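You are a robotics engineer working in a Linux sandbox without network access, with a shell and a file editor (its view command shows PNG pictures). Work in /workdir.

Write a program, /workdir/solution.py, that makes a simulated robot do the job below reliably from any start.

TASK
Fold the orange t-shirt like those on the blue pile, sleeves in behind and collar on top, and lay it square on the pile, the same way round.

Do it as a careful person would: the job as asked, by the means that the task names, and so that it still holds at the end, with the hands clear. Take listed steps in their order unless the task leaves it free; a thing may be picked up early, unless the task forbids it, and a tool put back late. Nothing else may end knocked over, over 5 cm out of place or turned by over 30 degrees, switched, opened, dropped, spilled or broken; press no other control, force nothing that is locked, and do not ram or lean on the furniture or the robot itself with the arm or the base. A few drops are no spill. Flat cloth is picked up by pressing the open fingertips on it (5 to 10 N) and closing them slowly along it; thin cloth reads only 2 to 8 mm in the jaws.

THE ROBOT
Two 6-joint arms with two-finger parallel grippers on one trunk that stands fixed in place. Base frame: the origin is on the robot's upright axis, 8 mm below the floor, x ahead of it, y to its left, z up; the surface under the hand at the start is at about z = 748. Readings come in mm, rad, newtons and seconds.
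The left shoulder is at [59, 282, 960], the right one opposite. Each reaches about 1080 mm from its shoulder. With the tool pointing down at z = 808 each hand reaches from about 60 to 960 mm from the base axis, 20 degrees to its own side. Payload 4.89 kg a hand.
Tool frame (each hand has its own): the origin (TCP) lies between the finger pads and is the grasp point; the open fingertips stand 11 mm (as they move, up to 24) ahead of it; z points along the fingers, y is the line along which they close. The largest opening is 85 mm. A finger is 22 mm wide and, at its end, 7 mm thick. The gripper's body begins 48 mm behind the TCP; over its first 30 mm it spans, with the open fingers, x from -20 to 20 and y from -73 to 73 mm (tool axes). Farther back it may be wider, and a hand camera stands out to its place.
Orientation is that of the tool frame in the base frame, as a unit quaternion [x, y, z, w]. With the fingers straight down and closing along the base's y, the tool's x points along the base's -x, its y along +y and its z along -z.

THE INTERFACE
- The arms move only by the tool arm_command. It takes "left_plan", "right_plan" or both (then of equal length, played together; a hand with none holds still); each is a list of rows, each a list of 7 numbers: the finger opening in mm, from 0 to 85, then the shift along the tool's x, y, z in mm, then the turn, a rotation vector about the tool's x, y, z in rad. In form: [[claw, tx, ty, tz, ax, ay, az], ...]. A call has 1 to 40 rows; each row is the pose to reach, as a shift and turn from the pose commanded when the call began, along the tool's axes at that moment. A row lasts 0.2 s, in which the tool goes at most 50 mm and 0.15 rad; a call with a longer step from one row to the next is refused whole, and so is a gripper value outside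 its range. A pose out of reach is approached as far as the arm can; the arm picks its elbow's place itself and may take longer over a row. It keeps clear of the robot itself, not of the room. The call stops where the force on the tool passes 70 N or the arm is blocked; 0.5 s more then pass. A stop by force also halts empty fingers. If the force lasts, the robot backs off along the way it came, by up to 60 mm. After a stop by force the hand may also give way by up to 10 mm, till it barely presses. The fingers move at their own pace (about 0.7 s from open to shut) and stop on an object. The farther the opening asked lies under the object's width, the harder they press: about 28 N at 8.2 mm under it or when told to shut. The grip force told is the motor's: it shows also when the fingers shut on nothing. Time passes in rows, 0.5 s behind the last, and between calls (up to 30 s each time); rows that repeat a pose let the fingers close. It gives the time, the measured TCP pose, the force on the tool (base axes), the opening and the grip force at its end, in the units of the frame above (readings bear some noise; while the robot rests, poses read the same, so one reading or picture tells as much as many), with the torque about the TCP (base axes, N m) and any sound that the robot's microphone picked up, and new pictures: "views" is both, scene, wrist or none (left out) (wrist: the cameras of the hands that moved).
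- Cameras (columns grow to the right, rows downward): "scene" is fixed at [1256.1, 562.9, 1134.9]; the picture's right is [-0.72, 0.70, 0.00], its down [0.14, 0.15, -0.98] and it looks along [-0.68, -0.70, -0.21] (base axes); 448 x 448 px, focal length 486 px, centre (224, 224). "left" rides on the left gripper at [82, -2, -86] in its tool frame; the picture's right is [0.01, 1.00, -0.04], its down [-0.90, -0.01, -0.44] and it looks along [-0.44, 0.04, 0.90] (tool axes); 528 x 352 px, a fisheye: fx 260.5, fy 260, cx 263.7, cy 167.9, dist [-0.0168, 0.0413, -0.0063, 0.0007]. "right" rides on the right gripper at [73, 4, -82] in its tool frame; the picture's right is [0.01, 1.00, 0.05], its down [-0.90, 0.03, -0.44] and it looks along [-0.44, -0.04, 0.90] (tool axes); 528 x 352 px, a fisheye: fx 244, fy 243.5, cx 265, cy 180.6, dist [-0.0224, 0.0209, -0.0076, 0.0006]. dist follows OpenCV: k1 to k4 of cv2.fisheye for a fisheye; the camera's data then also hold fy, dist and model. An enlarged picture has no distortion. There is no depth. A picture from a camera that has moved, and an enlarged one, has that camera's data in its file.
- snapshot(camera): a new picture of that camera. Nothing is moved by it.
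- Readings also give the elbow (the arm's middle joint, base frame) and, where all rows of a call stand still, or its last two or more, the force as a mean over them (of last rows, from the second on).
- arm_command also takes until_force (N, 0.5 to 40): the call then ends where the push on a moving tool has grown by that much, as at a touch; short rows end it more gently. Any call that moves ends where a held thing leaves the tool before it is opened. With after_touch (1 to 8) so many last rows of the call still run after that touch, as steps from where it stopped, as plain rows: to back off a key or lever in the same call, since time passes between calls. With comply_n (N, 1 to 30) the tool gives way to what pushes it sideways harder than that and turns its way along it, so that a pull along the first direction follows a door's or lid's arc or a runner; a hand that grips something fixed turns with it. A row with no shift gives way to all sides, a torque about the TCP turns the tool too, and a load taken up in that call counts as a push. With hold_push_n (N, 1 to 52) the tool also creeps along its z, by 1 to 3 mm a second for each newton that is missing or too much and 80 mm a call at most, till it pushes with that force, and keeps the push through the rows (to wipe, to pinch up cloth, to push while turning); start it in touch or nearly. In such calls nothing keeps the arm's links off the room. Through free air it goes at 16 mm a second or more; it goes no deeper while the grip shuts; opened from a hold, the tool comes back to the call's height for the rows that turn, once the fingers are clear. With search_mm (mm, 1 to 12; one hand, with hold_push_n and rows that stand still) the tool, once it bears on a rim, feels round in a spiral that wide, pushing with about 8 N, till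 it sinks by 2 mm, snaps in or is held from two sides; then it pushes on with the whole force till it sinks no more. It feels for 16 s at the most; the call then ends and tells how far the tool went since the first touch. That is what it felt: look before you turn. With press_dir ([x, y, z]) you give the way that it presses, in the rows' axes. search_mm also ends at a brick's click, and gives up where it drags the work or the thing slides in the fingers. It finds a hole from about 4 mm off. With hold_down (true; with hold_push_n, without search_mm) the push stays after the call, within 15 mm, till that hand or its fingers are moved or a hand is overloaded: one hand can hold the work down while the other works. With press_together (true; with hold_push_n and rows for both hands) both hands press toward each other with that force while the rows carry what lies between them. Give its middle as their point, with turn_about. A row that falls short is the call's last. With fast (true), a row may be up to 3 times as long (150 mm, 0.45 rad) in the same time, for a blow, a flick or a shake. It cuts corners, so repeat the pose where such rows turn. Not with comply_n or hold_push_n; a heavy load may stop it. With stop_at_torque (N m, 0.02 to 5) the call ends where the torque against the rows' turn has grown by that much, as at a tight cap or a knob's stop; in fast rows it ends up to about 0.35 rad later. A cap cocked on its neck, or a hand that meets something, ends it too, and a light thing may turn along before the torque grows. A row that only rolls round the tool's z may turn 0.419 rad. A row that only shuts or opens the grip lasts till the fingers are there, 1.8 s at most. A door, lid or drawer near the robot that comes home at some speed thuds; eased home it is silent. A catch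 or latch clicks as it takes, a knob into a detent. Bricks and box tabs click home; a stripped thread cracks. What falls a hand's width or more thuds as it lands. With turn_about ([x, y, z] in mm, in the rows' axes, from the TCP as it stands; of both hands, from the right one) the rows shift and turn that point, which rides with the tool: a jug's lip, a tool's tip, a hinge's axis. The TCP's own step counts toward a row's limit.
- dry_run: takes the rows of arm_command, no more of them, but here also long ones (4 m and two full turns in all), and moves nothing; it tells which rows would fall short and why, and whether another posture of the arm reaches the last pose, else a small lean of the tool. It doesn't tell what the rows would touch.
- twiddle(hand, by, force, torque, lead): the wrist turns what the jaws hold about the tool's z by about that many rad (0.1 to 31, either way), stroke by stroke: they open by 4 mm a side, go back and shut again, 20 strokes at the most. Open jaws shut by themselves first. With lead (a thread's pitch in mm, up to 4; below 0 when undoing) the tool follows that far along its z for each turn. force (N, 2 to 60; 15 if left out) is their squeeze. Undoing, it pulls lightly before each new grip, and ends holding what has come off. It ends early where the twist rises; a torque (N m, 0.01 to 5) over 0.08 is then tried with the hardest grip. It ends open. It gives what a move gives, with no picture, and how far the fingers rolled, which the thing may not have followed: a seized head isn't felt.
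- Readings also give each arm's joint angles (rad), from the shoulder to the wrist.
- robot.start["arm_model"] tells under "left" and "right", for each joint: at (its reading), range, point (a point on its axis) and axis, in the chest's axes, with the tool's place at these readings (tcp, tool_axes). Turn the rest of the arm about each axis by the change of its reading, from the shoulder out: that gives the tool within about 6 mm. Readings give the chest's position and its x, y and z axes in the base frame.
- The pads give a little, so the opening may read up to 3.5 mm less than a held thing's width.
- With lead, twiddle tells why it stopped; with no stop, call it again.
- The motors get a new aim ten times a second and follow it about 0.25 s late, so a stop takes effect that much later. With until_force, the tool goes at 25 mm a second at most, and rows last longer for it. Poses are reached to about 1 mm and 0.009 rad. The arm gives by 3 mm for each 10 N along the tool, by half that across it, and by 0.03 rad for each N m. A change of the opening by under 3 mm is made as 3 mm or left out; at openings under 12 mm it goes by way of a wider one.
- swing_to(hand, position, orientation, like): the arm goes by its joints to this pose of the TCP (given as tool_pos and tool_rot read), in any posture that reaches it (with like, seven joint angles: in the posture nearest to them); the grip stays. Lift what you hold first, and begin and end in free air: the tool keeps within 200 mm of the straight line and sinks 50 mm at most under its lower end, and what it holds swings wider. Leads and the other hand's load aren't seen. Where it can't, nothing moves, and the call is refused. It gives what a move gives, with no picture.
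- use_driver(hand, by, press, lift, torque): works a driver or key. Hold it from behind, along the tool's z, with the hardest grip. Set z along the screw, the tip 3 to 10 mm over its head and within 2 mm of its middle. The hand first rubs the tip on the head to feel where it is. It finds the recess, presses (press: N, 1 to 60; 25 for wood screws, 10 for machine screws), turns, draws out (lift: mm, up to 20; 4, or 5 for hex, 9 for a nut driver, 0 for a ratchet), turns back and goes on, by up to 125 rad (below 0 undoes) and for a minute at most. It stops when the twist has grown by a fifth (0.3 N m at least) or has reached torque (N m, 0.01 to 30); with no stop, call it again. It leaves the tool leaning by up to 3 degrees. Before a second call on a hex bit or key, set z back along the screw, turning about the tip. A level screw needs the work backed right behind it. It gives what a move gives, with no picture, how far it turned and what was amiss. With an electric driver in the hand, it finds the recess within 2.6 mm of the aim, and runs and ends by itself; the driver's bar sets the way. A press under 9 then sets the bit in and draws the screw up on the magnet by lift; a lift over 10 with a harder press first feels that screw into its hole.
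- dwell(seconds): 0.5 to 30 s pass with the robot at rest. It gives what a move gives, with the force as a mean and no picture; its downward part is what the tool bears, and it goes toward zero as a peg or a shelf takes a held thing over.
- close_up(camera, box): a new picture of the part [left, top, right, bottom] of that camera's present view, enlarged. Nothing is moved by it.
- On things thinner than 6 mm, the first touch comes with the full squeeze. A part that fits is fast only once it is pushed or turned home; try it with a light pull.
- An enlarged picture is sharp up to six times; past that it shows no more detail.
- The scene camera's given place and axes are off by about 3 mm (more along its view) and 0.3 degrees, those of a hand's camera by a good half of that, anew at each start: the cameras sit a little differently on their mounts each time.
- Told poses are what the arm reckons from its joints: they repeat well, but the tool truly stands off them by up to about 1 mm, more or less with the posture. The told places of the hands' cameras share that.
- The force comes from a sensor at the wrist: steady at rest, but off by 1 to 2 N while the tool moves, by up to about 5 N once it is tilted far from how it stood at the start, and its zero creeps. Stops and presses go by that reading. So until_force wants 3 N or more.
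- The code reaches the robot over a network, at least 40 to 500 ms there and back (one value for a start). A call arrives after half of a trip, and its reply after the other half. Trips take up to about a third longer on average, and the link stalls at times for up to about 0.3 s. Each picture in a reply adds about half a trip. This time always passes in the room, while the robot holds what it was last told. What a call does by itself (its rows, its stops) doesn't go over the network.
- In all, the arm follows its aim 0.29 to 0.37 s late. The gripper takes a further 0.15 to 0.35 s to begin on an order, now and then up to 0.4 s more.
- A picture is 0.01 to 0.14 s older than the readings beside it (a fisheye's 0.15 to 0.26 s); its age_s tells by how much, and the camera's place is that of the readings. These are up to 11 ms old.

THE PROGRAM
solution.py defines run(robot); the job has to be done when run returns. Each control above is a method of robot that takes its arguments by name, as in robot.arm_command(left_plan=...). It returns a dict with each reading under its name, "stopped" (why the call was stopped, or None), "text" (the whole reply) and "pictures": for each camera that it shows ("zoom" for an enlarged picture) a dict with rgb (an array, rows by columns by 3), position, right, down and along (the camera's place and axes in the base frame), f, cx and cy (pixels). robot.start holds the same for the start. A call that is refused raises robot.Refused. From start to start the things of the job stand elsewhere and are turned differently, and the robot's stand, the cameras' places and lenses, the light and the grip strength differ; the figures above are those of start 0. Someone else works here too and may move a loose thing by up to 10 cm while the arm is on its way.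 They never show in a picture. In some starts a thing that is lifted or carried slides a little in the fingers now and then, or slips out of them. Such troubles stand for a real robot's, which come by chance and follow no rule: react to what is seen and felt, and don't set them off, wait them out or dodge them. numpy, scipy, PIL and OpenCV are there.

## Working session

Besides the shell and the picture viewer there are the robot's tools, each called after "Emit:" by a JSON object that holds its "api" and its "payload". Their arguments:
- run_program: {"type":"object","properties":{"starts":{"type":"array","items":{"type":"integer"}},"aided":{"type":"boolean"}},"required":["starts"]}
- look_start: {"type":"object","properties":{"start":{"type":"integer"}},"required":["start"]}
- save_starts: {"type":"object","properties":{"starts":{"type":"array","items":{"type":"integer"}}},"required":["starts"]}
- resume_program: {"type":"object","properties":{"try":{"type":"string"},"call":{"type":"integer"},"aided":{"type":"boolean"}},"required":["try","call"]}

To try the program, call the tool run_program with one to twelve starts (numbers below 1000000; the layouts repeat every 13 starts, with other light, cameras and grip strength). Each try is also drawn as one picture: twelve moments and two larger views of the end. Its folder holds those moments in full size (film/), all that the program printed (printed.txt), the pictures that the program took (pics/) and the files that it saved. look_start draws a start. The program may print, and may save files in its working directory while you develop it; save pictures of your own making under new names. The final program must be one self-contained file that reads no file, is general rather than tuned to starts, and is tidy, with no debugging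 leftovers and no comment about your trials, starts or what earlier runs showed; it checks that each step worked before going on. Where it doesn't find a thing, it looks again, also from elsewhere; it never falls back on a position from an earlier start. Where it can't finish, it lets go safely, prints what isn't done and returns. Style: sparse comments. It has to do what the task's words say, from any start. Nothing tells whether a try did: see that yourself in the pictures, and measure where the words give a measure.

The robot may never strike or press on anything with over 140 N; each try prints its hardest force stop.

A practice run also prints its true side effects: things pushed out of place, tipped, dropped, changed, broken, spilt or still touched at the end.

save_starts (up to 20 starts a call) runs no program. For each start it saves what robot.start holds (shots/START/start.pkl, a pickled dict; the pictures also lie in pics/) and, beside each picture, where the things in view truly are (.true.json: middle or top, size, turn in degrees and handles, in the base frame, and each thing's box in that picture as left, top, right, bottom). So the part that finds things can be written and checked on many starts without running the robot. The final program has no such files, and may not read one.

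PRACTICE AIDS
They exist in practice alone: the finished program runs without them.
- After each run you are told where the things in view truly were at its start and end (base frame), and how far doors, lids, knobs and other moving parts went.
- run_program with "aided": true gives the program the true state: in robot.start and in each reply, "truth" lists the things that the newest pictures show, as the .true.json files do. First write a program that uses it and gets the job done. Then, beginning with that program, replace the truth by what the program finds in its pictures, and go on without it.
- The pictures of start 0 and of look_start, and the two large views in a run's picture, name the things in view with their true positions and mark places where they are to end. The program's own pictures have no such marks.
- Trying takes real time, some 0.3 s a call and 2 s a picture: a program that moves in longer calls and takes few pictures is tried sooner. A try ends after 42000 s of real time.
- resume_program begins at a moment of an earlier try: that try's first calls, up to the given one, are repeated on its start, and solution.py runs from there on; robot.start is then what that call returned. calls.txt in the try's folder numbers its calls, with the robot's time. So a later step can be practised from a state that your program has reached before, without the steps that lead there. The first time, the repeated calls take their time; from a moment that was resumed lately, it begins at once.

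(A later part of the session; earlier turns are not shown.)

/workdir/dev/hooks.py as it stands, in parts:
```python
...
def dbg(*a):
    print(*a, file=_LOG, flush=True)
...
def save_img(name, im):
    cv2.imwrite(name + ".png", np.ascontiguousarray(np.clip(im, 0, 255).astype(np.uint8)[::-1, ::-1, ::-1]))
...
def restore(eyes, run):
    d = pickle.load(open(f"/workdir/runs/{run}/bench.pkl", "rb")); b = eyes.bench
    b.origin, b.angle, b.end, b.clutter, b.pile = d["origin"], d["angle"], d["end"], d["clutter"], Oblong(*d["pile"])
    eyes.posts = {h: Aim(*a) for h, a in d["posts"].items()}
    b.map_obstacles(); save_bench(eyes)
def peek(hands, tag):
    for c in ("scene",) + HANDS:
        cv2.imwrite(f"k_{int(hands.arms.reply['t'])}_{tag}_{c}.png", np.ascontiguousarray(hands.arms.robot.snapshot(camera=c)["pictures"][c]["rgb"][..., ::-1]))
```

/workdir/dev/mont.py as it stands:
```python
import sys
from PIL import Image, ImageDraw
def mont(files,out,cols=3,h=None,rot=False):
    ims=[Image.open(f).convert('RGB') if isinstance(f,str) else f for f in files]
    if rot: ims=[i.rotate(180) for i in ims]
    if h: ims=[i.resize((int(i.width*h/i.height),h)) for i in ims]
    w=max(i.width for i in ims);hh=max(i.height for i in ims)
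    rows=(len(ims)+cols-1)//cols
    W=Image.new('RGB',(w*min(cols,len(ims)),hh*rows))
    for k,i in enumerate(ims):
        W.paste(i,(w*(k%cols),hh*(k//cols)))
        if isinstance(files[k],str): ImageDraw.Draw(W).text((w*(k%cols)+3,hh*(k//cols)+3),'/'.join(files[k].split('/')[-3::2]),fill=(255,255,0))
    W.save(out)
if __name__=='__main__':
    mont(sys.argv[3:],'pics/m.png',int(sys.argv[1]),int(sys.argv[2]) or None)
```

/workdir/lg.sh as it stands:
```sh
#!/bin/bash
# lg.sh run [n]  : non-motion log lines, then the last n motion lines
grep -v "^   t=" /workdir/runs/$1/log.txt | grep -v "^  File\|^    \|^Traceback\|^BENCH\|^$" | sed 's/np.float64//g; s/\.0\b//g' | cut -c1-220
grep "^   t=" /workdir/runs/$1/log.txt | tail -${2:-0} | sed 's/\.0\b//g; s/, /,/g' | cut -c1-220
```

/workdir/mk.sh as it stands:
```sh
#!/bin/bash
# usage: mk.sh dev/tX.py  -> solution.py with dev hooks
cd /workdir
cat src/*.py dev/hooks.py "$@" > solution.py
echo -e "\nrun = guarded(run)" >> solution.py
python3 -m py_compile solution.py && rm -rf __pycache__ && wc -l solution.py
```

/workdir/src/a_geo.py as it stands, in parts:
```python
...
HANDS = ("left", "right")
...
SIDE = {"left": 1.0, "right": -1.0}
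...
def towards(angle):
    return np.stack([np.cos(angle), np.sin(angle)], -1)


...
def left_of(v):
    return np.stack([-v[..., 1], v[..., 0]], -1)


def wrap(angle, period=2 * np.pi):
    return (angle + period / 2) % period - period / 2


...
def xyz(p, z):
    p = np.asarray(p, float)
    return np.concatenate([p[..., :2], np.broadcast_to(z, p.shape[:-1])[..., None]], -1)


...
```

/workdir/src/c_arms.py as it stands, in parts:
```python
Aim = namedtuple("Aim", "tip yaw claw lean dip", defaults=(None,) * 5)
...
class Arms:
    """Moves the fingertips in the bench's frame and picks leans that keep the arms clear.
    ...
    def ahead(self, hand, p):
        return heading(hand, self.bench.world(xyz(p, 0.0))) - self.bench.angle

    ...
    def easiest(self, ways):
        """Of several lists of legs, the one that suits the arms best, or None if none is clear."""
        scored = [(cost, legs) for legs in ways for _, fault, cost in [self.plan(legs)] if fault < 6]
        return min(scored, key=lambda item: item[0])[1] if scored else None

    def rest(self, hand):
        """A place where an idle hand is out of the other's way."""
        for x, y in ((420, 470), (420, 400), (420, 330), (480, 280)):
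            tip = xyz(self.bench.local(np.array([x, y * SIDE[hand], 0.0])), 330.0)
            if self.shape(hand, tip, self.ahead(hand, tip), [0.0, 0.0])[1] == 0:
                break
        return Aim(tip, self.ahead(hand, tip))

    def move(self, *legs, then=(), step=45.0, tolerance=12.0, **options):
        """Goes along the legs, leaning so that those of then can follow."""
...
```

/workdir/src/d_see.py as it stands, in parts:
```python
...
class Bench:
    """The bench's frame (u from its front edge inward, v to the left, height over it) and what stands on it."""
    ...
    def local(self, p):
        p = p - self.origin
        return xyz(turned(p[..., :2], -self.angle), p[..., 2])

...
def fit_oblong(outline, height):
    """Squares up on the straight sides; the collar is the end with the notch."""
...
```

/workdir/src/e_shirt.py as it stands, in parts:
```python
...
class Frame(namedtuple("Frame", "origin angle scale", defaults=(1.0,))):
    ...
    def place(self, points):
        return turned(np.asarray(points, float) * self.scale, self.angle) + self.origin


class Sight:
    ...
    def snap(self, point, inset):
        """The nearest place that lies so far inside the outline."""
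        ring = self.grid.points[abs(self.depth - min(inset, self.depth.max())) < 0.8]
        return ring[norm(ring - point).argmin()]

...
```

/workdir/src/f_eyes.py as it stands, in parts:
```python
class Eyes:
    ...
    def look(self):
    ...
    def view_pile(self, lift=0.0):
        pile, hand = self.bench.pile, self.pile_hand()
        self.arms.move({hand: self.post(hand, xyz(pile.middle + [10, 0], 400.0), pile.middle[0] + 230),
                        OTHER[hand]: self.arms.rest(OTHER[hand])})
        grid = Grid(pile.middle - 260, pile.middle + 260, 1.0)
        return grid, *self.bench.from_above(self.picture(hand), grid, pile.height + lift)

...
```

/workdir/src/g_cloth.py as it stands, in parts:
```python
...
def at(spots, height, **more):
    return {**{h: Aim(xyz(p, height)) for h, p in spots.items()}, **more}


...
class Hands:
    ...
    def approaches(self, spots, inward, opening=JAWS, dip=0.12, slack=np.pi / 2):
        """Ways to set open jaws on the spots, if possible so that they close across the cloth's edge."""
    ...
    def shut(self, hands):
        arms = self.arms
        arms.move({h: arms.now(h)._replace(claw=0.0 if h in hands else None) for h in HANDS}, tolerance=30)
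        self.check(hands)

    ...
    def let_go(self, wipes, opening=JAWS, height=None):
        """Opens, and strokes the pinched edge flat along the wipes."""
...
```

View /workdir/pics/m.png

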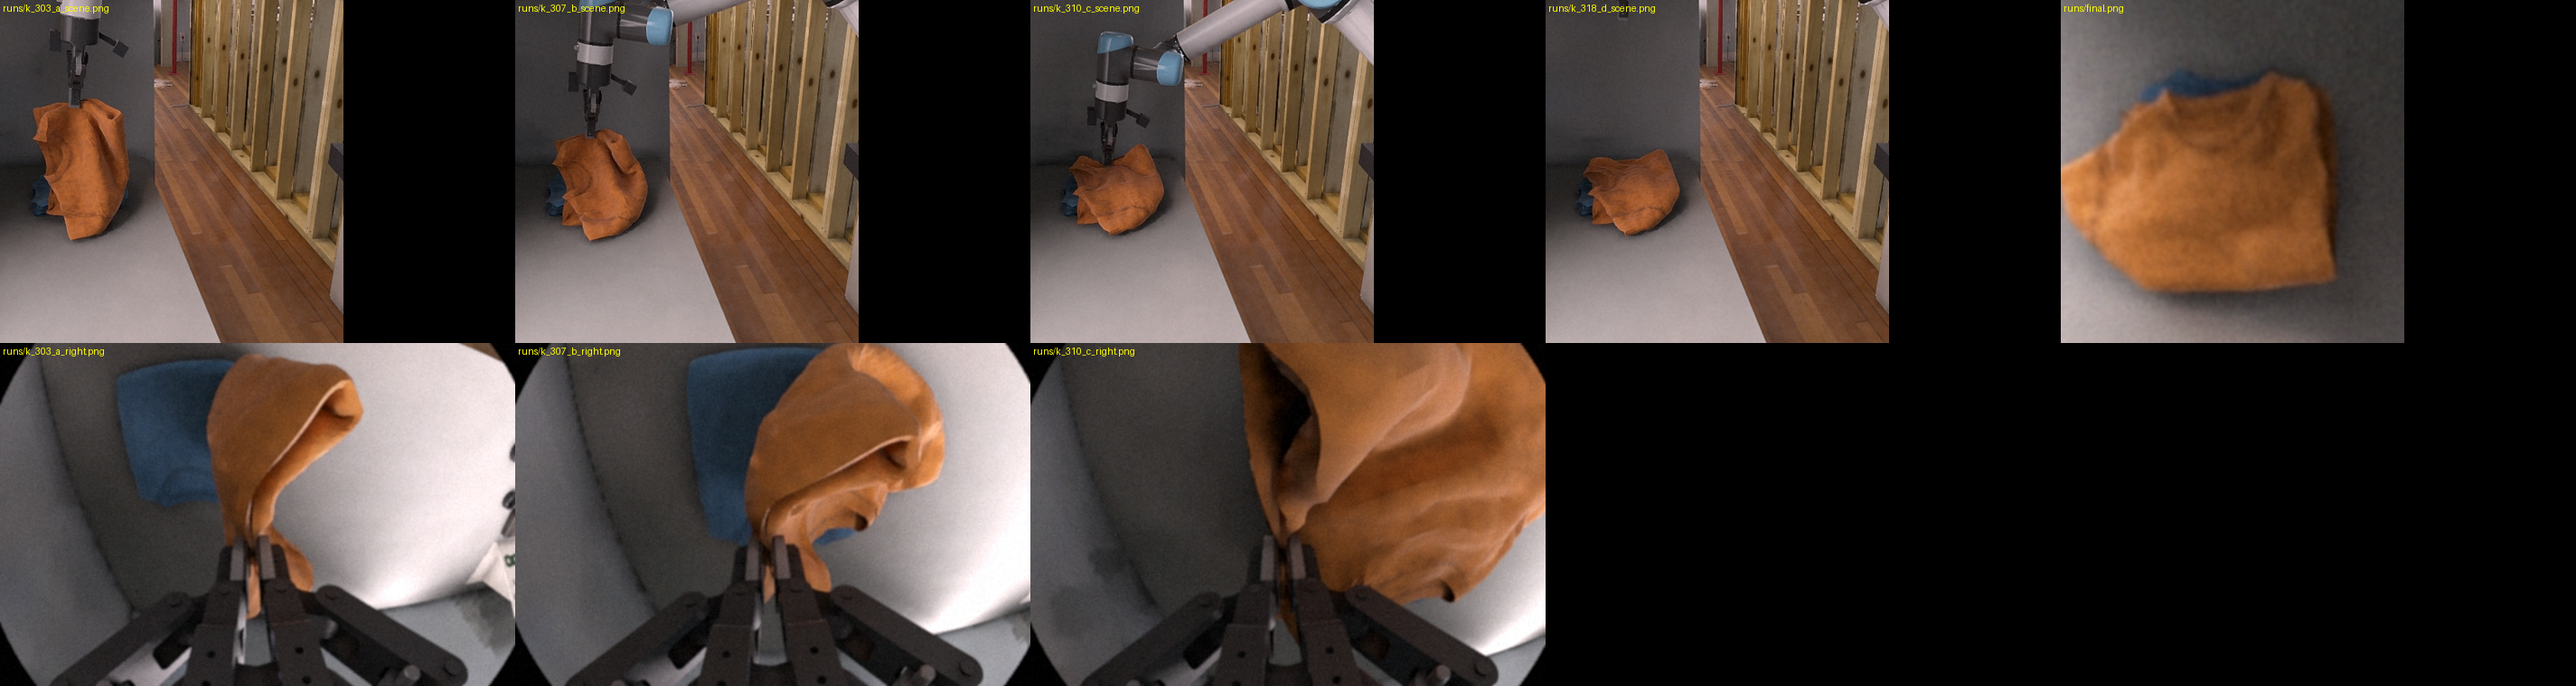

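```bash
cd /workdir
cat > dev/t7.py <<'E'

def run(robot):
    bench = Bench(); arms = Arms(robot, bench); eyes = Eyes(robot, arms, bench); hands = Hands(arms, bench)
    restore(eyes, "018_start29")
    s = eyes.look(); pile = bench.pile
    packet = fit_oblong(s.outline, 20.0); dbg(packet)
    grip = s.snap(packet.place([-110, 0]), 16.0)
    goal = pile.place([-pile.size[0] / 2 + 12, 0])
    inward = towards(packet.angle); h = "right"
    back = towards(pile.angle)
    hang = 205.0
    bow = [(hang * (1 - np.cos(t) ** 1.5), hang * np.sin(t) ** 1.5) for t in np.linspace(0, np.pi / 2 - 1e-6, 7)]
    ways = []
    for down in hands.approaches({h: grip}, {h: inward}, 46.0, 0.28, 0.0):
        yaw = arms.ahead(h, goal) + wrap(down[0][h].yaw + pile.angle - packet.angle + np.pi - arms.ahead(h, goal))
        up = [at({h: grip + 0.5 * x * inward}, z + 10, step=20) for x, z in bow[1:]] + [at({h: grip + 0.5 * hang * inward}, pile.height + hang + 50, step=25)]
        ways.append(down + up + [{h: Aim(xyz(goal + hang * back, pile.height + hang + 45), yaw), "step": 20}, {"rows": 3}]
                    + [at({h: goal + x * back}, pile.height + z + 12 - 10 * z / hang, step=15) for x, z in bow[::-1]])
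    legs = arms.easiest(ways)
    arms.move(*legs[:3], then=legs[3:]); hands.shut([h])
    arms.move(*legs[3:-9], then=legs[-9:]); peek(hands, "0")
    arms.move(*legs[-9:-7], then=legs[-7:]); peek(hands, "a")
    arms.move(*legs[-7:-3], then=legs[-3:]); peek(hands, "b")
    arms.move(*legs[-3:]); peek(hands, "c")
    hands.let_go({h: -12 * back}, 40.0)
    grid, rgb, seen = eyes.view_pile(12.0)
    save_img("final", rgb[90:-90, 90:-90]); peek(hands, "d")
E
./mk.sh dev/t7.py; cat dev/lib.py
```

```text
1034 solution.py
import glob, pickle, sys
exec("".join(open(f).read() for f in sorted(glob.glob("/workdir/src/*.py"))))
class Dummy:
    def __init__(s):
        s.start = {"left_tool_pos": [653, 282, 1068], "right_tool_pos": [653, -282, 1068], "left_tool_rot": [0, 1, 0, 0], "right_tool_rot": [0, 1, 0, 0], "left_opening": 85, "right_opening": 85}
def load(f):
    return pickle.load(open(f if f.startswith("/") else "/workdir/runs/" + f, "rb"))
def put(arms, aims):
    for h, a in aims.items():
        arms.sent[h] = arms.pose(h, np.array(a[0], float), a[1], np.array(a[3], float))
PILES = {0:(751,-605,779,-101),1:(591,-539,766,-130),2:(956,-51,774,-57),3:(846,-297,776,-77),4:(742,-498,777,-95),5:(679,-598,772,-103),6:(714,-375,773,-98),7:(834,-314,780,-82),8:(866,-331,764,-78),9:(900,49,766,-58),10:(763,-537,780,-100),11:(739,-555,761,-92),12:(745,-614,767,-99)}
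sys.path.insert(0, '/workdir/dev')
from mont import mont
from PIL import Image
def draw(rgb, grid, items, label="", px=400):
    im = np.clip(rgb, 0, 255).astype(np.uint8)[::-1, ::-1].copy()
    H, W = im.shape[:2]
    def P(p):
        q = (np.asarray(p)[:2] - grid.low) / grid.cell
        return int(W - 1 - q[1]), int(H - 1 - q[0])
    for pts, col, r, *txt in items:
        for k, p in enumerate(np.atleast_2d(pts)):
            if len(p) < 2: continue
            cv2.circle(im, P(p), r, col, -1)
            if txt: cv2.putText(im, txt[0][k], (P(p)[0] + 5, P(p)[1]), 0, 0.7, col, 2)
    s = px / max(H, W)
    im = cv2.resize(im, None, fx=s, fy=s, interpolation=cv2.INTER_AREA)
    for k, l in enumerate(label.split("\n")):
        cv2.putText(im, l, (3, 13 + 14 * k), 0, 0.45, (0, 0, 0), 3); cv2.putText(im, l, (3, 13 + 14 * k), 0, 0.45, (255, 255, 0), 1)
    return Image.fromarray(im)
def setup(run):
    d = load(run + "/bench.pkl"); b = Bench()
    b.origin, b.angle, b.end, b.clutter, b.pile = d["origin"], d["angle"], d.get("end") or d["pile"][0][1] - 225, d["clutter"], Oblong(*d["pile"])
    b.map_obstacles(); arms = Arms(Dummy(), b); put(arms, d["posts"])
    return b, arms
def explain(arms, legs):
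    pts, fault, cost = arms.plan(legs); print("fault", round(fault, 1), "cost", round(cost, 1))
    for p in pts:
        r = [arms.postures(h, p[h])[1:] for h in HANDS]
        o = arms.overlap(*[x[0].reshape(-1, 3).astype(np.float32) for x in r])[0, 0]
        if o + r[0][1] + r[1][1] > 1: print("  ", *[f"{h[0]} {p[h].tip.round()} y={p[h].yaw:.1f} {p[h].lean.round(2)} f={x[1][0]:.0f}" for h, x in zip(HANDS, r)], "ov", round(o))
```

Emit:
{"api": "resume_program", "payload": {"try": "022_start29", "call": 123, "aided": true}}

```text
start 29: the program ran to its end; ended at 322 s after 31 calls; force stops 0; side effects: none; picture: runs/027_start29/film.png
truly, at the start (base frame, mm): orange t-shirt middle [759.0, 43.0, 773.0], its own corners (two of the hem, then the upper outer ends) [[778.0, 43.0, 748.0], [728.0, 87.0, 748.0], [695.0, 114.0, 752.0], [845.0, -5.0, 748.0]], the middle of its top edge [722.0, 152.0, 748.0], 24% lying open; folded blue t-shirt middle [845.0, -293.0, 778.0], turned -78.0 degrees; folded blue t-shirt middle [857.0, -299.0, 757.0], turned -81.0 degrees; shade ring middle [565.0, 413.0, 756.0], turned 20.0 degrees; shade ring middle [687.0, 388.0, 756.0], turned -22.0 degrees
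truly, at the end (base frame, mm): orange t-shirt middle [830.0, -304.0, 809.0], its own corners (two of the hem, then the upper outer ends) [[882.0, -220.0, 797.0], [888.0, -320.0, 790.0], [870.0, -292.0, 817.0], [856.0, -298.0, 823.0]], the middle of its top edge [914.0, -281.0, 794.0], 25% lying open; shade ring middle [565.0, 413.0, 756.0], turned 20.0 degrees; folded blue t-shirt middle [846.0, -297.0, 778.0], turned -77.0 degrees; folded blue t-shirt middle [857.0, -300.0, 757.0], turned -81.0 degrees; enamel shade middle [648.0, 552.0, 760.0], turned 16.0 degrees; shade ring middle [687.0, 388.0, 756.0], turned -22.0 degrees
```

```bash
cd /workdir && ./lg.sh 027_start29 0 && python3 dev/mont.py 6 330 runs/027_start29/k_*_scene.png runs/027_start29/final.png runs/027_start29/k_*_[0abc]_right.png
```

```text
LOOK 4 area 42420 open 0.29 [[305, -33, 20], [296, 50, 4], [221, 17, 12], [217, 13, 18], [309, 37, 2]]
Oblong(middle=array([216.32060328,  11.00440717]), angle=(0.1055887531267512), size=array([225.36352983, 209.65343761]), height=20)
```

View /workdir/pics/m.png

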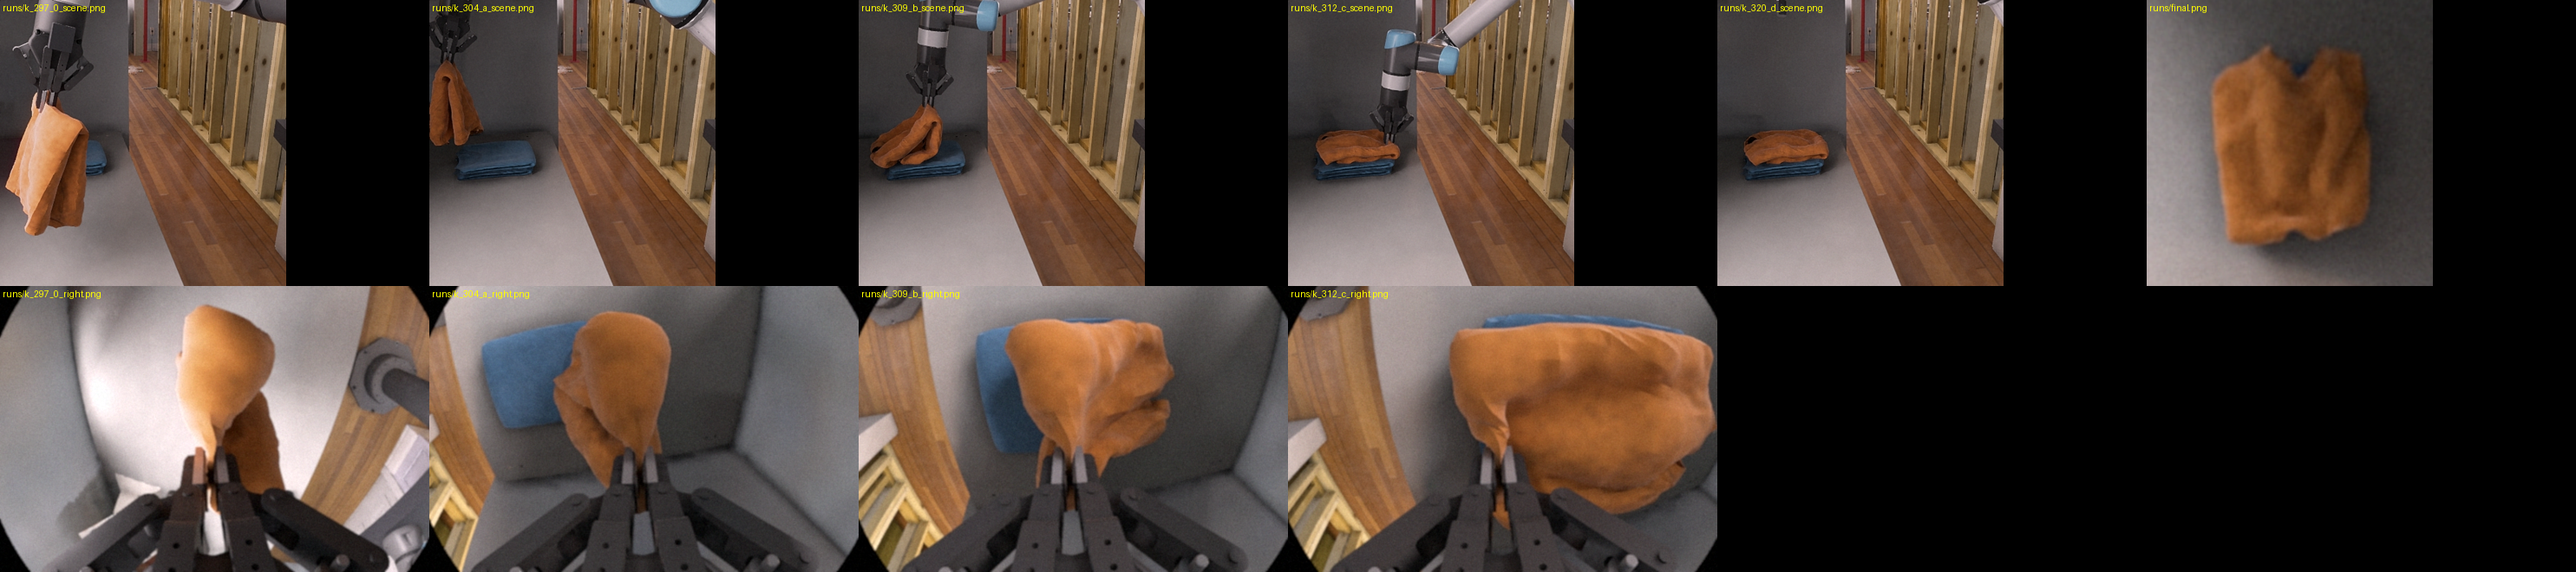

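```bash
cd /workdir
ls runs/027_start29/film | tail -4; python3 - <<'E'
from PIL import Image
import glob
im=Image.open('/workdir/runs/027_start29/film.png'); print(im.size)
E
```

```text
08_313s.png
09_321s.png
10_321s.png
11_322s.png
(1280, 1000)
```

View /workdir/runs/027_start29/film.png

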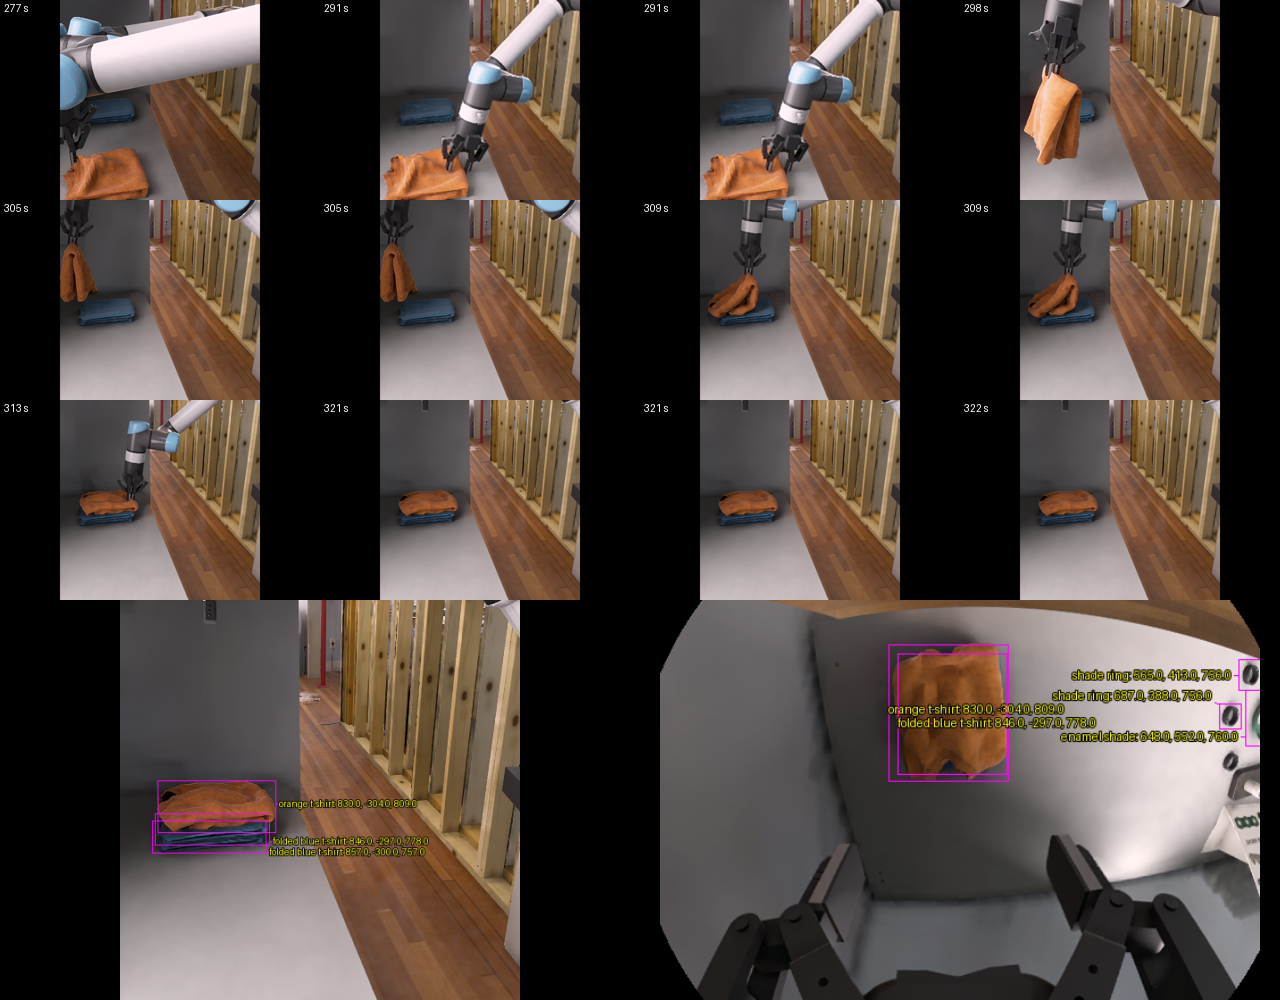

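```bash
cd /workdir && python3 - <<'E'
s=open('dev/hooks.py').read()
i=s.index("def peek(")
s=s[:i]+'''def peek(hands, tag, cams=("scene", "right")):
    for c in cams:
        r = hands.arms.robot.snapshot(camera=c)
        cv2.imwrite(f"k_{int(hands.arms.reply['t']):04d}_{tag}_{c}.png", np.ascontiguousarray(r["pictures"][c]["rgb"][..., ::-1]))
    tr = r.get("truth")
    tr = (tr["things"] if isinstance(tr, dict) else tr) if tr else []
    dbg("PEEK", tag, [(o["name"][:8], hands.bench.local(np.array(o["middle"], float)).round().astype(int).tolist(), o.get("size") if o["name"].startswith("or") else "") for o in tr if "shirt" in o["name"]])
'''
open('dev/hooks.py','w').write(s)
E
cat shots/3/pics/000_scene.true.json | head -c 1200
cat > dev/t5.py <<'E'

def run(robot):
    bench = Bench(); arms = Arms(robot, bench); eyes = Eyes(robot, arms, bench); hands = Hands(arms, bench)
    restore(eyes, "018_start29")
    s = eyes.look(); pile = bench.pile; peek(hands, "0")
    packet = fit_oblong(s.outline, 20.0); dbg(packet)
    grip = s.snap(packet.place([0, -100]), 16.0)
    goal = pile.place([0, -pile.size[1] / 2 + 8])
    inward = left_of(towards(packet.angle)); h = "right"
    ways = []
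    for down in hands.approaches({h: grip}, {h: inward}, 46.0, 0.28, 0.0):
        yaw = down[0][h].yaw + pile.angle - packet.angle
        ways.append(down + [{h: Aim(xyz(goal + d * left_of(towards(pile.angle)), pile.height + z), yaw), "step": 16} for d, z in ((320, 40), (200, 95), (120, 115), (70, 112), (30, 78), (8, 38), (0, 16))])
    legs = arms.easiest(ways)
    arms.move(*legs[:3], then=legs[3:]); hands.shut([h])
    arms.move(*legs[3:6], then=legs[6:]); peek(hands, "a")
    arms.move(*legs[6:7], then=legs[7:]); peek(hands, "b")
    arms.move(*legs[7:]); peek(hands, "c")
    hands.let_go({h: -12 * inward}, 40.0)
    grid, rgb, seen = eyes.view_pile(12.0)
    save_img("final", rgb[90:-90, 90:-90]); peek(hands, "d")
E
./mk.sh dev/t5.py
```

```text
{"time_s": 0.0, "things": [{"name": "orange t-shirt", "centre": [759.0, 43.0, 773.0], "corners": [[757.0, 158.0, 755.0], [642.0, 42.0, 752.0], [725.0, -51.0, 778.0], [882.0, -11.0, 754.0]], "top_z": 820.0, "own_corners": [[778.0, 43.0, 748.0], [728.0, 87.0, 748.0], [695.0, 114.0, 752.0], [845.0, -5.0, 748.0]], "lies_open": 0.24, "neck": [722.0, 152.0, 748.0], "box": [36, 322, 244, 441]}, {"name": "shade ring", "centre": [687.0, 388.0, 756.0], "size": [51.0, 51.0, 18.0], "yaw": -22.0, "tilt": 0, "foot_top_z": [747.0, 765.0]}, {"name": "shade ring", "centre": [565.0, 413.0, 756.0], "size": [51.0, 51.0, 18.0], "yaw": 20.0, "tilt": 0, "foot_top_z": [747.0, 765.0]}, {"name": "folded blue t-shirt", "centre": [845.0, -293.0, 778.0], "size": [189.0, 229.0, 21.0], "yaw": -78.0, "tilt": 0, "foot_top_z": [768.0, 789.0], "box": [0, 274, 131, 327]}, {"name": "folded blue t-shirt", "centre": [857.0, -299.0, 757.0], "size": [189.0, 229.0, 21.0], "yaw": -81.0, "tilt": 0, "foot_top_z": [745.0, 769.0], "box": [0, 306, 125, 339]}]}1032 solution.py
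```

```bash
cd /workdir && sed -i 's/np.array(o\["middle"\], float)/np.array(o["centre"], float)/; s/o.get("size") if o/o.get("top_z") if o/' dev/hooks.py && ./mk.sh dev/t5.py
```

```text
1032 solution.py
```

Emit:
{"api": "resume_program", "payload": {"try": "022_start29", "call": 123, "aided": true}}

```text
start 29: the program ran to its end; ended at 311 s after 25 calls; force stops 0; side effects: none; picture: runs/028_start29/film.png
truly, at the start (base frame, mm): orange t-shirt middle [759.0, 43.0, 773.0], its own corners (two of the hem, then the upper outer ends) [[778.0, 43.0, 748.0], [728.0, 87.0, 748.0], [695.0, 114.0, 752.0], [845.0, -5.0, 748.0]], the middle of its top edge [722.0, 152.0, 748.0], 24% lying open; folded blue t-shirt middle [845.0, -293.0, 778.0], turned -78.0 degrees; folded blue t-shirt middle [857.0, -299.0, 757.0], turned -81.0 degrees; shade ring middle [565.0, 413.0, 756.0], turned 20.0 degrees; shade ring middle [687.0, 388.0, 756.0], turned -22.0 degrees
truly, at the end (base frame, mm): orange t-shirt middle [850.0, -304.0, 801.0], its own corners (two of the hem, then the upper outer ends) [[946.0, -350.0, 809.0], [948.0, -268.0, 792.0], [868.0, -300.0, 802.0], [857.0, -297.0, 804.0]], the middle of its top edge [958.0, -286.0, 790.0], 28% lying open; shade ring middle [565.0, 413.0, 756.0], turned 20.0 degrees; folded blue t-shirt middle [846.0, -297.0, 778.0], turned -77.0 degrees; folded blue t-shirt middle [857.0, -300.0, 757.0], turned -81.0 degrees; enamel shade middle [648.0, 552.0, 760.0], turned 16.0 degrees; shade ring middle [687.0, 388.0, 756.0], turned -22.0 degrees; enamel shade middle [569.0, 719.0, 760.0], turned -29.0 degrees
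```

```bash
cd /workdir && ./lg.sh 028_start29 0 && python3 dev/mont.py 4 400 runs/028_start29/k_*_[abcd]_scene.png runs/028_start29/final.png runs/028_start29/k_*_[abc]_right.png
```

```text
LOOK 4 area 42420 open 0.29 [[305, -33, 20], [296, 50, 4], [221, 17, 12], [217, 13, 18], [309, 37, 2]]
PEEK 0 [('orange t', [203, 11, 13], 798)]
Oblong(middle=array([216.32060328,  11.00440717]), angle=(0.1055887531267512), size=array([225.36352983, 209.65343761]), height=20)
PEEK a [('orange t', [193, -324, 82], 931), ('folded b', [197, -396, 31], ''), ('folded b', [207, -401, 10], '')]
PEEK b [('orange t', [197, -362, 89], 928), ('folded b', [197, -396, 31], ''), ('folded b', [207, -401, 10], '')]
PEEK c [('orange t', [199, -404, 54], 841), ('folded b', [197, -396, 31], ''), ('folded b', [207, -401, 10], '')]
PEEK d [('orange t', [199, -404, 54], 842), ('folded b', [197, -396, 31], ''), ('folded b', [207, -401, 10], '')]
```

View /workdir/pics/m.png

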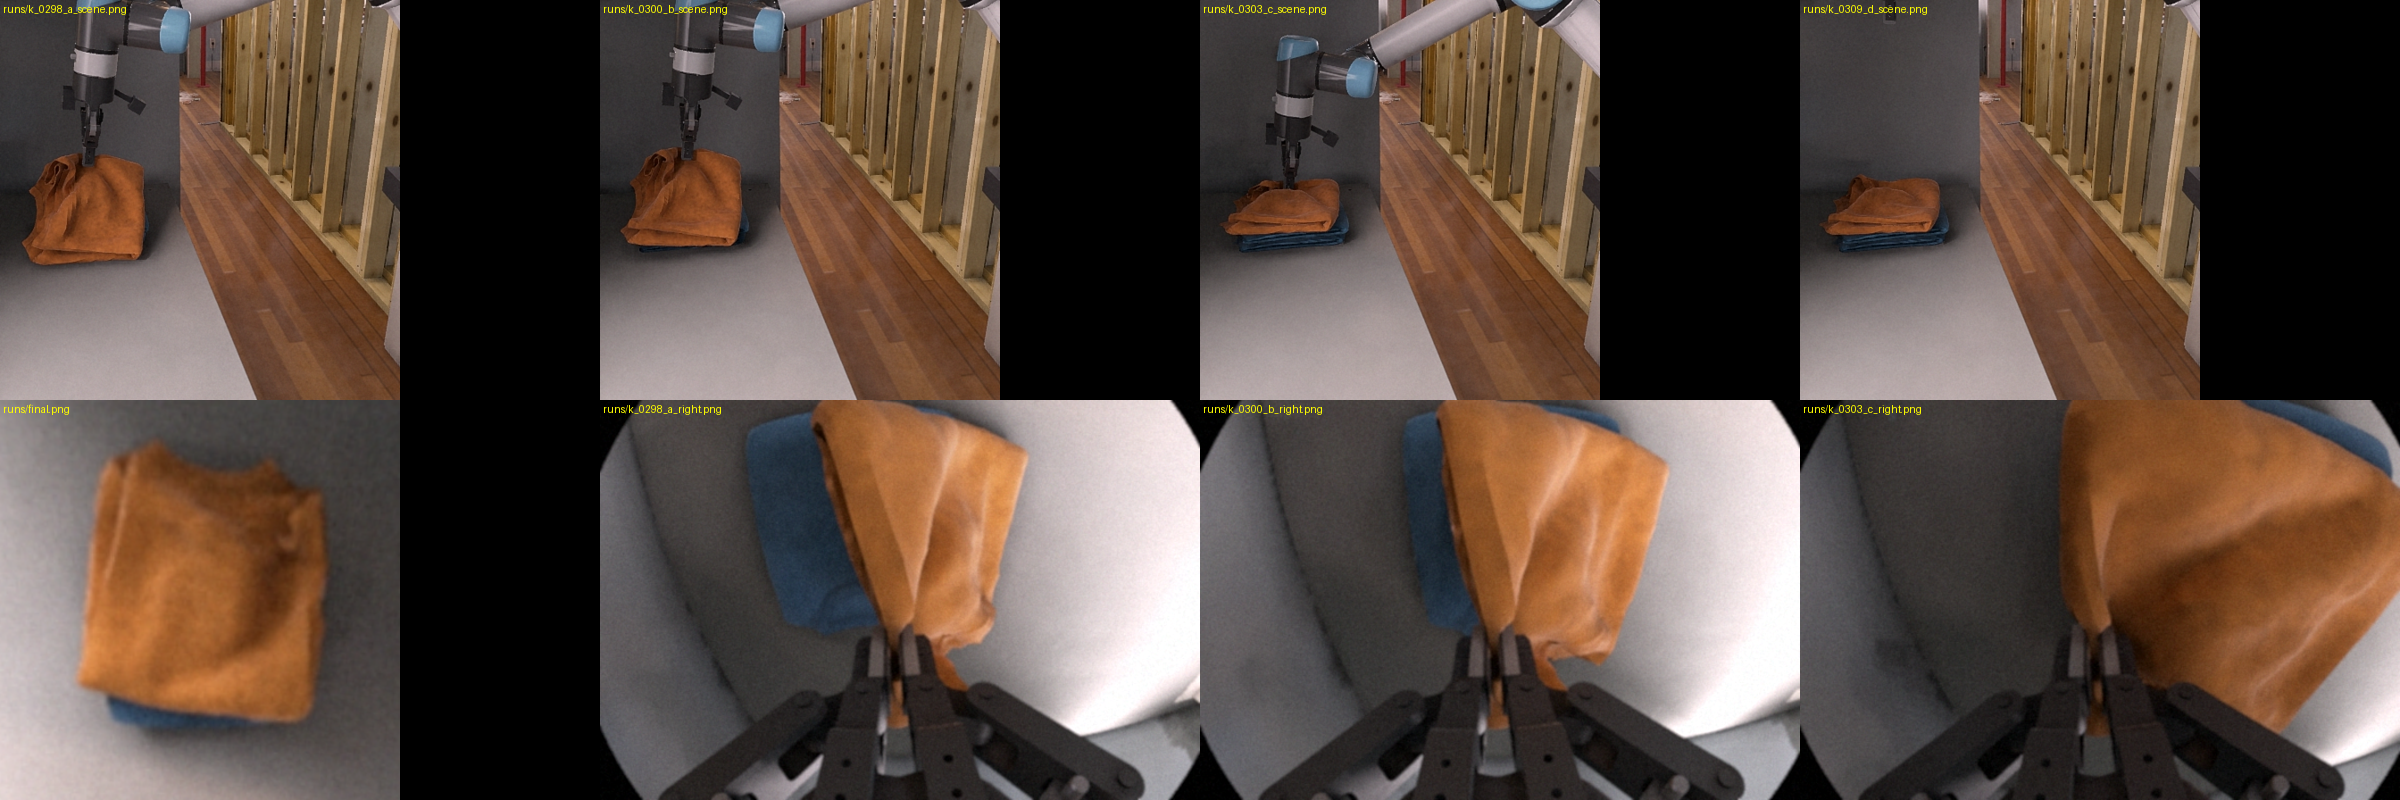

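```bash
cd /workdir
cat > dev/t7.py <<'E'

def run(robot):
    bench = Bench(); arms = Arms(robot, bench); eyes = Eyes(robot, arms, bench); hands = Hands(arms, bench)
    restore(eyes, "018_start29")
    s = eyes.look(); pile = bench.pile
    packet = fit_oblong(s.outline, 20.0); dbg(packet)
    grip = s.snap(packet.place([-110, 0]), 16.0)
    goal = np.array([85.0, -20.0])
    inward = towards(packet.angle); h = "right"
    back = towards(pile.angle)
    ways = []
    for down in hands.approaches({h: grip}, {h: inward}, 46.0, 0.28, 0.0):
        yaw = arms.ahead(h, goal) + wrap(down[0][h].yaw + pile.angle - packet.angle + np.pi - arms.ahead(h, goal))
        up = [at({h: grip + x * inward}, z, step=20) for x, z in ((10, 70), (50, 150), (130, 215), (230, 235))]
        ways.append(down + up + [{h: Aim(xyz(goal + 330 * back, 235.0), yaw), "step": 20}]
                    + [at({h: goal + x * back}, z, step=16) for x, z in ((260, 180), (160, 130), (60, 70), (15, 30), (0, 14))])
    legs = arms.easiest(ways)
    arms.move(*legs[:3], then=legs[3:]); hands.shut([h])
    arms.move(*legs[3:-3], then=legs[-3:]); peek(hands, "b")
    arms.move(*legs[-3:]); peek(hands, "c")
    hands.let_go({h: -12 * back}, 40.0)
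    s = eyes.look(); peek(hands, "d"); dbg(fit_oblong(s.outline, 20.0))
E
./mk.sh dev/t7.py
```

```text
1033 solution.py
```

Emit:
{"api": "resume_program", "payload": {"try": "022_start29", "call": 123, "aided": true}}

```text
start 29: the program ran to its end; ended at 322 s after 25 calls; force stops 0; side effects: none; picture: runs/029_start29/film.png
truly, at the start (base frame, mm): orange t-shirt middle [759.0, 43.0, 773.0], its own corners (two of the hem, then the upper outer ends) [[778.0, 43.0, 748.0], [728.0, 87.0, 748.0], [695.0, 114.0, 752.0], [845.0, -5.0, 748.0]], the middle of its top edge [722.0, 152.0, 748.0], 24% lying open; folded blue t-shirt middle [845.0, -293.0, 778.0], turned -78.0 degrees; folded blue t-shirt middle [857.0, -299.0, 757.0], turned -81.0 degrees; shade ring middle [565.0, 413.0, 756.0], turned 20.0 degrees; shade ring middle [687.0, 388.0, 756.0], turned -22.0 degrees
truly, at the end (base frame, mm): orange t-shirt middle [753.0, 75.0, 764.0], its own corners (two of the hem, then the upper outer ends) [[803.0, 193.0, 754.0], [842.0, 13.0, 766.0], [806.0, 95.0, 756.0], [791.0, 80.0, 757.0]], the middle of its top edge [852.0, 74.0, 757.0], 27% lying open
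```

```bash
cd /workdir && ./lg.sh 029_start29 0 && python3 dev/looks.py 2 500 '029_start29' && cp pics/m.png pics/l.png && python3 dev/mont.py 4 420 runs/029_start29/k_*_[bd]_scene.png pics/l.png
```

```text
LOOK 4 area 42416 open 0.29 [[305, -33, 20], [296, 50, 4], [221, 17, 12], [217, 13, 18], [309, 37, 2]]
Oblong(middle=array([216.15324849,  11.12848533]), angle=(0.10204404797300581), size=array([225.27862896, 209.82119551]), height=20)
PEEK b [('orange t', [296, -10, 55], 900), ('folded b', [197, -396, 31], ''), ('folded b', [207, -401, 10], '')]
PEEK c [('orange t', [174, -13, 17], 799), ('folded b', [197, -396, 31], ''), ('folded b', [207, -401, 10], '')]
LOOK 8 area 42610 open 0.27 [[246, 93, 7], [251, -91, 19], [231, -4, 9], [213, -16, 10], [272, -33, 10]]
PEEK d [('orange t', [175, -14, 17], 797)]
Oblong(middle=array([191.44978558, -17.93383147]), angle=(0.14924439901412123), size=array([241.24496405, 206.46722923]), height=20)
```

View /workdir/pics/m.png

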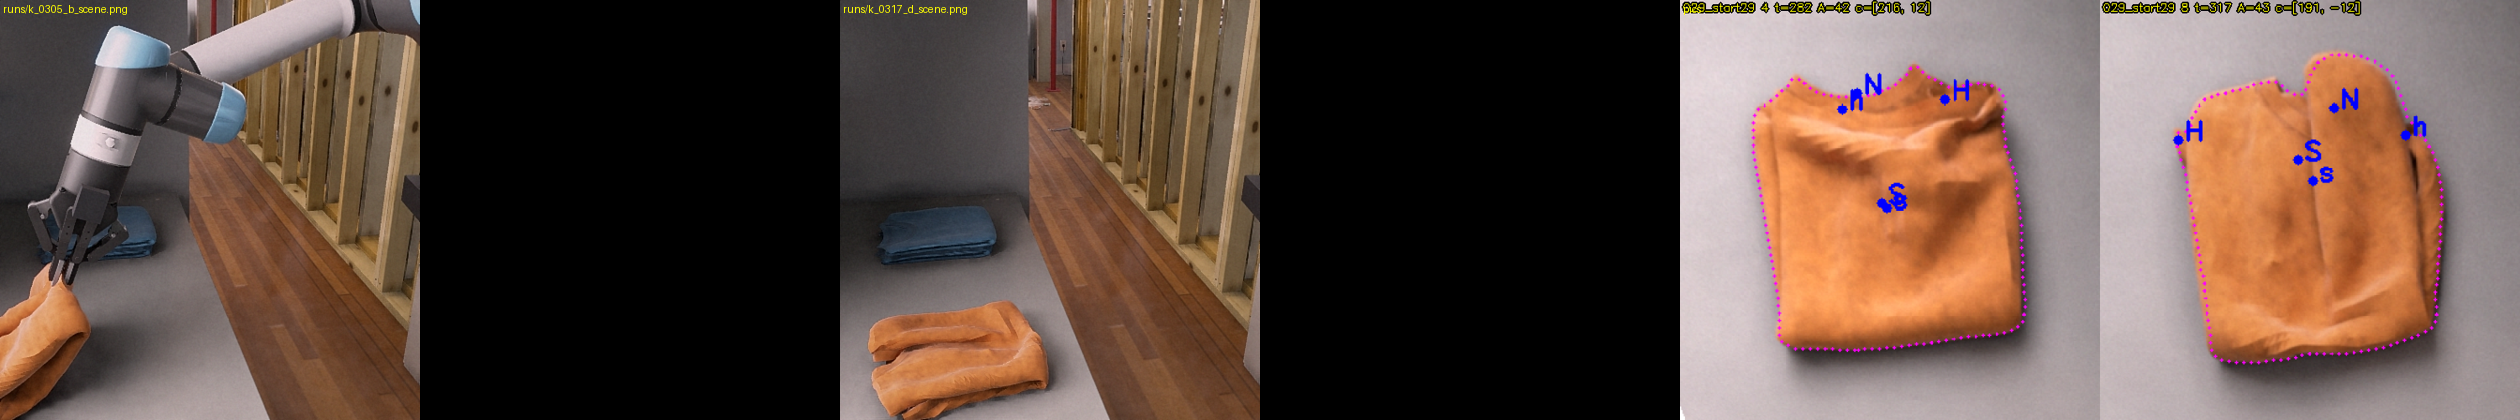

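```bash
cd /workdir
cat > dev/t7.py <<'E'

def run(robot):
    bench = Bench(); arms = Arms(robot, bench); eyes = Eyes(robot, arms, bench); hands = Hands(arms, bench)
    restore(eyes, "018_start29")
    s = eyes.look(); pile = bench.pile
    packet = fit_oblong(s.outline, 20.0); dbg(packet)
    grips = {h: s.snap(packet.place([-110, 62 * SIDE[h]]), 16.0) for h in HANDS}
    inward = towards(packet.angle)
    ways = [down + [at({h: g + x * inward for h, g in grips.items()}, z, step=20) for x, z in ((-20, 40), (-70, 140), (-70, 200), (-40, 222), (0, 210), (60, 160), (120, 90), (150, 35), (158, 14))]
            for down in hands.approaches(grips, {h: inward for h in HANDS}, 46.0, 0.28, 0.0)]
    legs = arms.easiest(ways)
    arms.move(*legs[:3], then=legs[3:]); hands.shut(HANDS)
    arms.move(*legs[3:-4], then=legs[-4:]); peek(hands, "b")
    arms.move(*legs[-4:])
    hands.let_go({h: 12 * inward for h in HANDS}, 40.0)
    s = eyes.look(); peek(hands, "d"); packet = fit_oblong(s.outline, 20.0); dbg(packet)
    h = "right"; c = packet.place([-15, 0]); ahead = arms.ahead(h, c)
    yaw = ahead - np.pi / 2 + wrap(packet.angle - ahead + np.pi / 2, np.pi)
    arms.move({h: Aim(xyz(c, 120.0), yaw, 85.0), "left": arms.rest("left")}, {h: Aim(xyz(c, 35.0), lean=np.zeros(2))})
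    now = arms.now(h)
    arms.move({h: now._replace(tip=xyz(now.tip, -18.0))}, step=4.0, until_force=3.5, tolerance=30)
    z = arms.now(h).tip[2] - 2.0
    arms.move(*[{h: Aim(xyz(c + [25 * k, 0], z), yaw + np.pi * k / 4, lean=np.zeros(2))} for k in range(5)], {h: Aim(xyz(c + [100, 0], 120.0))})
    s = eyes.look(); peek(hands, "e"); dbg(fit_oblong(s.outline, 20.0))
E
./mk.sh dev/t7.py
```

```text
1035 solution.py
```

Emit:
{"api": "resume_program", "payload": {"try": "022_start29", "call": 123, "aided": true}}

```text
start 29: the program ran to its end; ended at 316 s after 22 calls; force stops 0; side effects: none; picture: runs/030_start29/film.png
truly, at the start (base frame, mm): orange t-shirt middle [759.0, 43.0, 773.0], its own corners (two of the hem, then the upper outer ends) [[778.0, 43.0, 748.0], [728.0, 87.0, 748.0], [695.0, 114.0, 752.0], [845.0, -5.0, 748.0]], the middle of its top edge [722.0, 152.0, 748.0], 24% lying open; folded blue t-shirt middle [845.0, -293.0, 778.0], turned -78.0 degrees; folded blue t-shirt middle [857.0, -299.0, 757.0], turned -81.0 degrees; shade ring middle [565.0, 413.0, 756.0], turned 20.0 degrees; shade ring middle [687.0, 388.0, 756.0], turned -22.0 degrees
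truly, at the end (base frame, mm): orange t-shirt middle [811.0, 116.0, 763.0], its own corners (two of the hem, then the upper outer ends) [[767.0, 31.0, 754.0], [731.0, 144.0, 750.0], [777.0, 111.0, 762.0], [788.0, 105.0, 754.0]], the middle of its top edge [692.0, 99.0, 750.0], 28% lying open
EXC Setback the arms have no clear way, by 16 mm ['run:1028', 'move:267']
```

```bash
cd /workdir && ./lg.sh 030_start29 4 && python3 dev/looks.py 3 500 '030_start29' && cp pics/m.png pics/l.png && python3 dev/mont.py 1 420 pics/l.png
```

```text
LOOK 4 area 42416 open 0.29 [[305, -33, 20], [296, 50, 4], [221, 17, 12], [217, 13, 18], [309, 37, 2]]
Oblong(middle=array([216.15324849,  11.12848533]), angle=(0.10204404797300581), size=array([225.27862896, 209.82119551]), height=20)
PEEK b [('orange t', [126, 2, 131], 983), ('folded b', [197, -396, 31], ''), ('folded b', [207, -401, 10], '')]
LOOK 8 area 45876 open 0.28 [[181, -59, 7], [166, 58, 3], [205, 17, 15], [215, 9, 7], [120, 21, 3]]
PEEK d [('orange t', [240, 16, 16], 797)]
Oblong(middle=array([228.69398612,  17.52934622]), angle=(-2.982967577519343), size=array([245.14435056, 216.34307742]), height=20)
<run_path>.Setback: the arms have no clear way, by 16 mm
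   t=303.2 real=327 n=15 l: [274.2,78,14] y=-1.47 ln=[0,0] e=3.1 F=[-0.7,-1.2,6.3] o=7 r: [284.2,-44,14] y=1.67 ln=[0.14,0.03] e=3 F=[-0.6,0.4,2.8] o=7 
   t=306 real=404 n=1 l: [274.2,78,14] y=-1.47 ln=[0,0] e=5.3 F=[0.5,-0.3,0.1] o=40.2 r: [284.2,-44,14] y=1.67 ln=[0.14,0.03] e=4.2 F=[-0.7,0.6,-0.1] o=40.6 
   t=307.6 real=438 n=4 l: [286.3,78.9,103.8] y=-1.47 ln=[0,-0] e=0.4 F=[-0.2,-0.2,-0.3] o=40.2 r: [296.7,-43.1,103.8] y=1.67 ln=[0.26,0.05] e=0.6 F=[-0.3,0.5,-1.9] o=40.6 
   t=311.7 real=447 n=16 l: [40.2,150.1,530.2] y=0.00 ln=[0.27,0] e=0.2 F=[-1.4,0,0.5] o=84.6 r: [40.1,-150,530.4] y=-0.00 ln=[0.27,0] e=0.4 F=[-0.5,0.5,-1.3] o=85 
```

```bash
cd /workdir && python3 dev/mont.py 3 400 runs/030_start29/k_*_[bd]_scene.png pics/l.png; cat dev/mont.py
```

```text
import sys
from PIL import Image, ImageDraw
def mont(files,out,cols=3,h=None,rot=False):
    ims=[Image.open(f).convert('RGB') if isinstance(f,str) else f for f in files]
    if rot: ims=[i.rotate(180) for i in ims]
    if h: ims=[i.resize((int(i.width*h/i.height),h)) for i in ims]
    w=max(i.width for i in ims);hh=max(i.height for i in ims)
    rows=(len(ims)+cols-1)//cols
    W=Image.new('RGB',(w*min(cols,len(ims)),hh*rows))
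    for k,i in enumerate(ims):
        W.paste(i,(w*(k%cols),hh*(k//cols)))
        if isinstance(files[k],str): ImageDraw.Draw(W).text((w*(k%cols)+3,hh*(k//cols)+3),'/'.join(files[k].split('/')[-3::2]),fill=(255,255,0))
    W.save(out)
if __name__=='__main__':
    mont(sys.argv[3:],'pics/m.png',int(sys.argv[1]),int(sys.argv[2]) or None)
```

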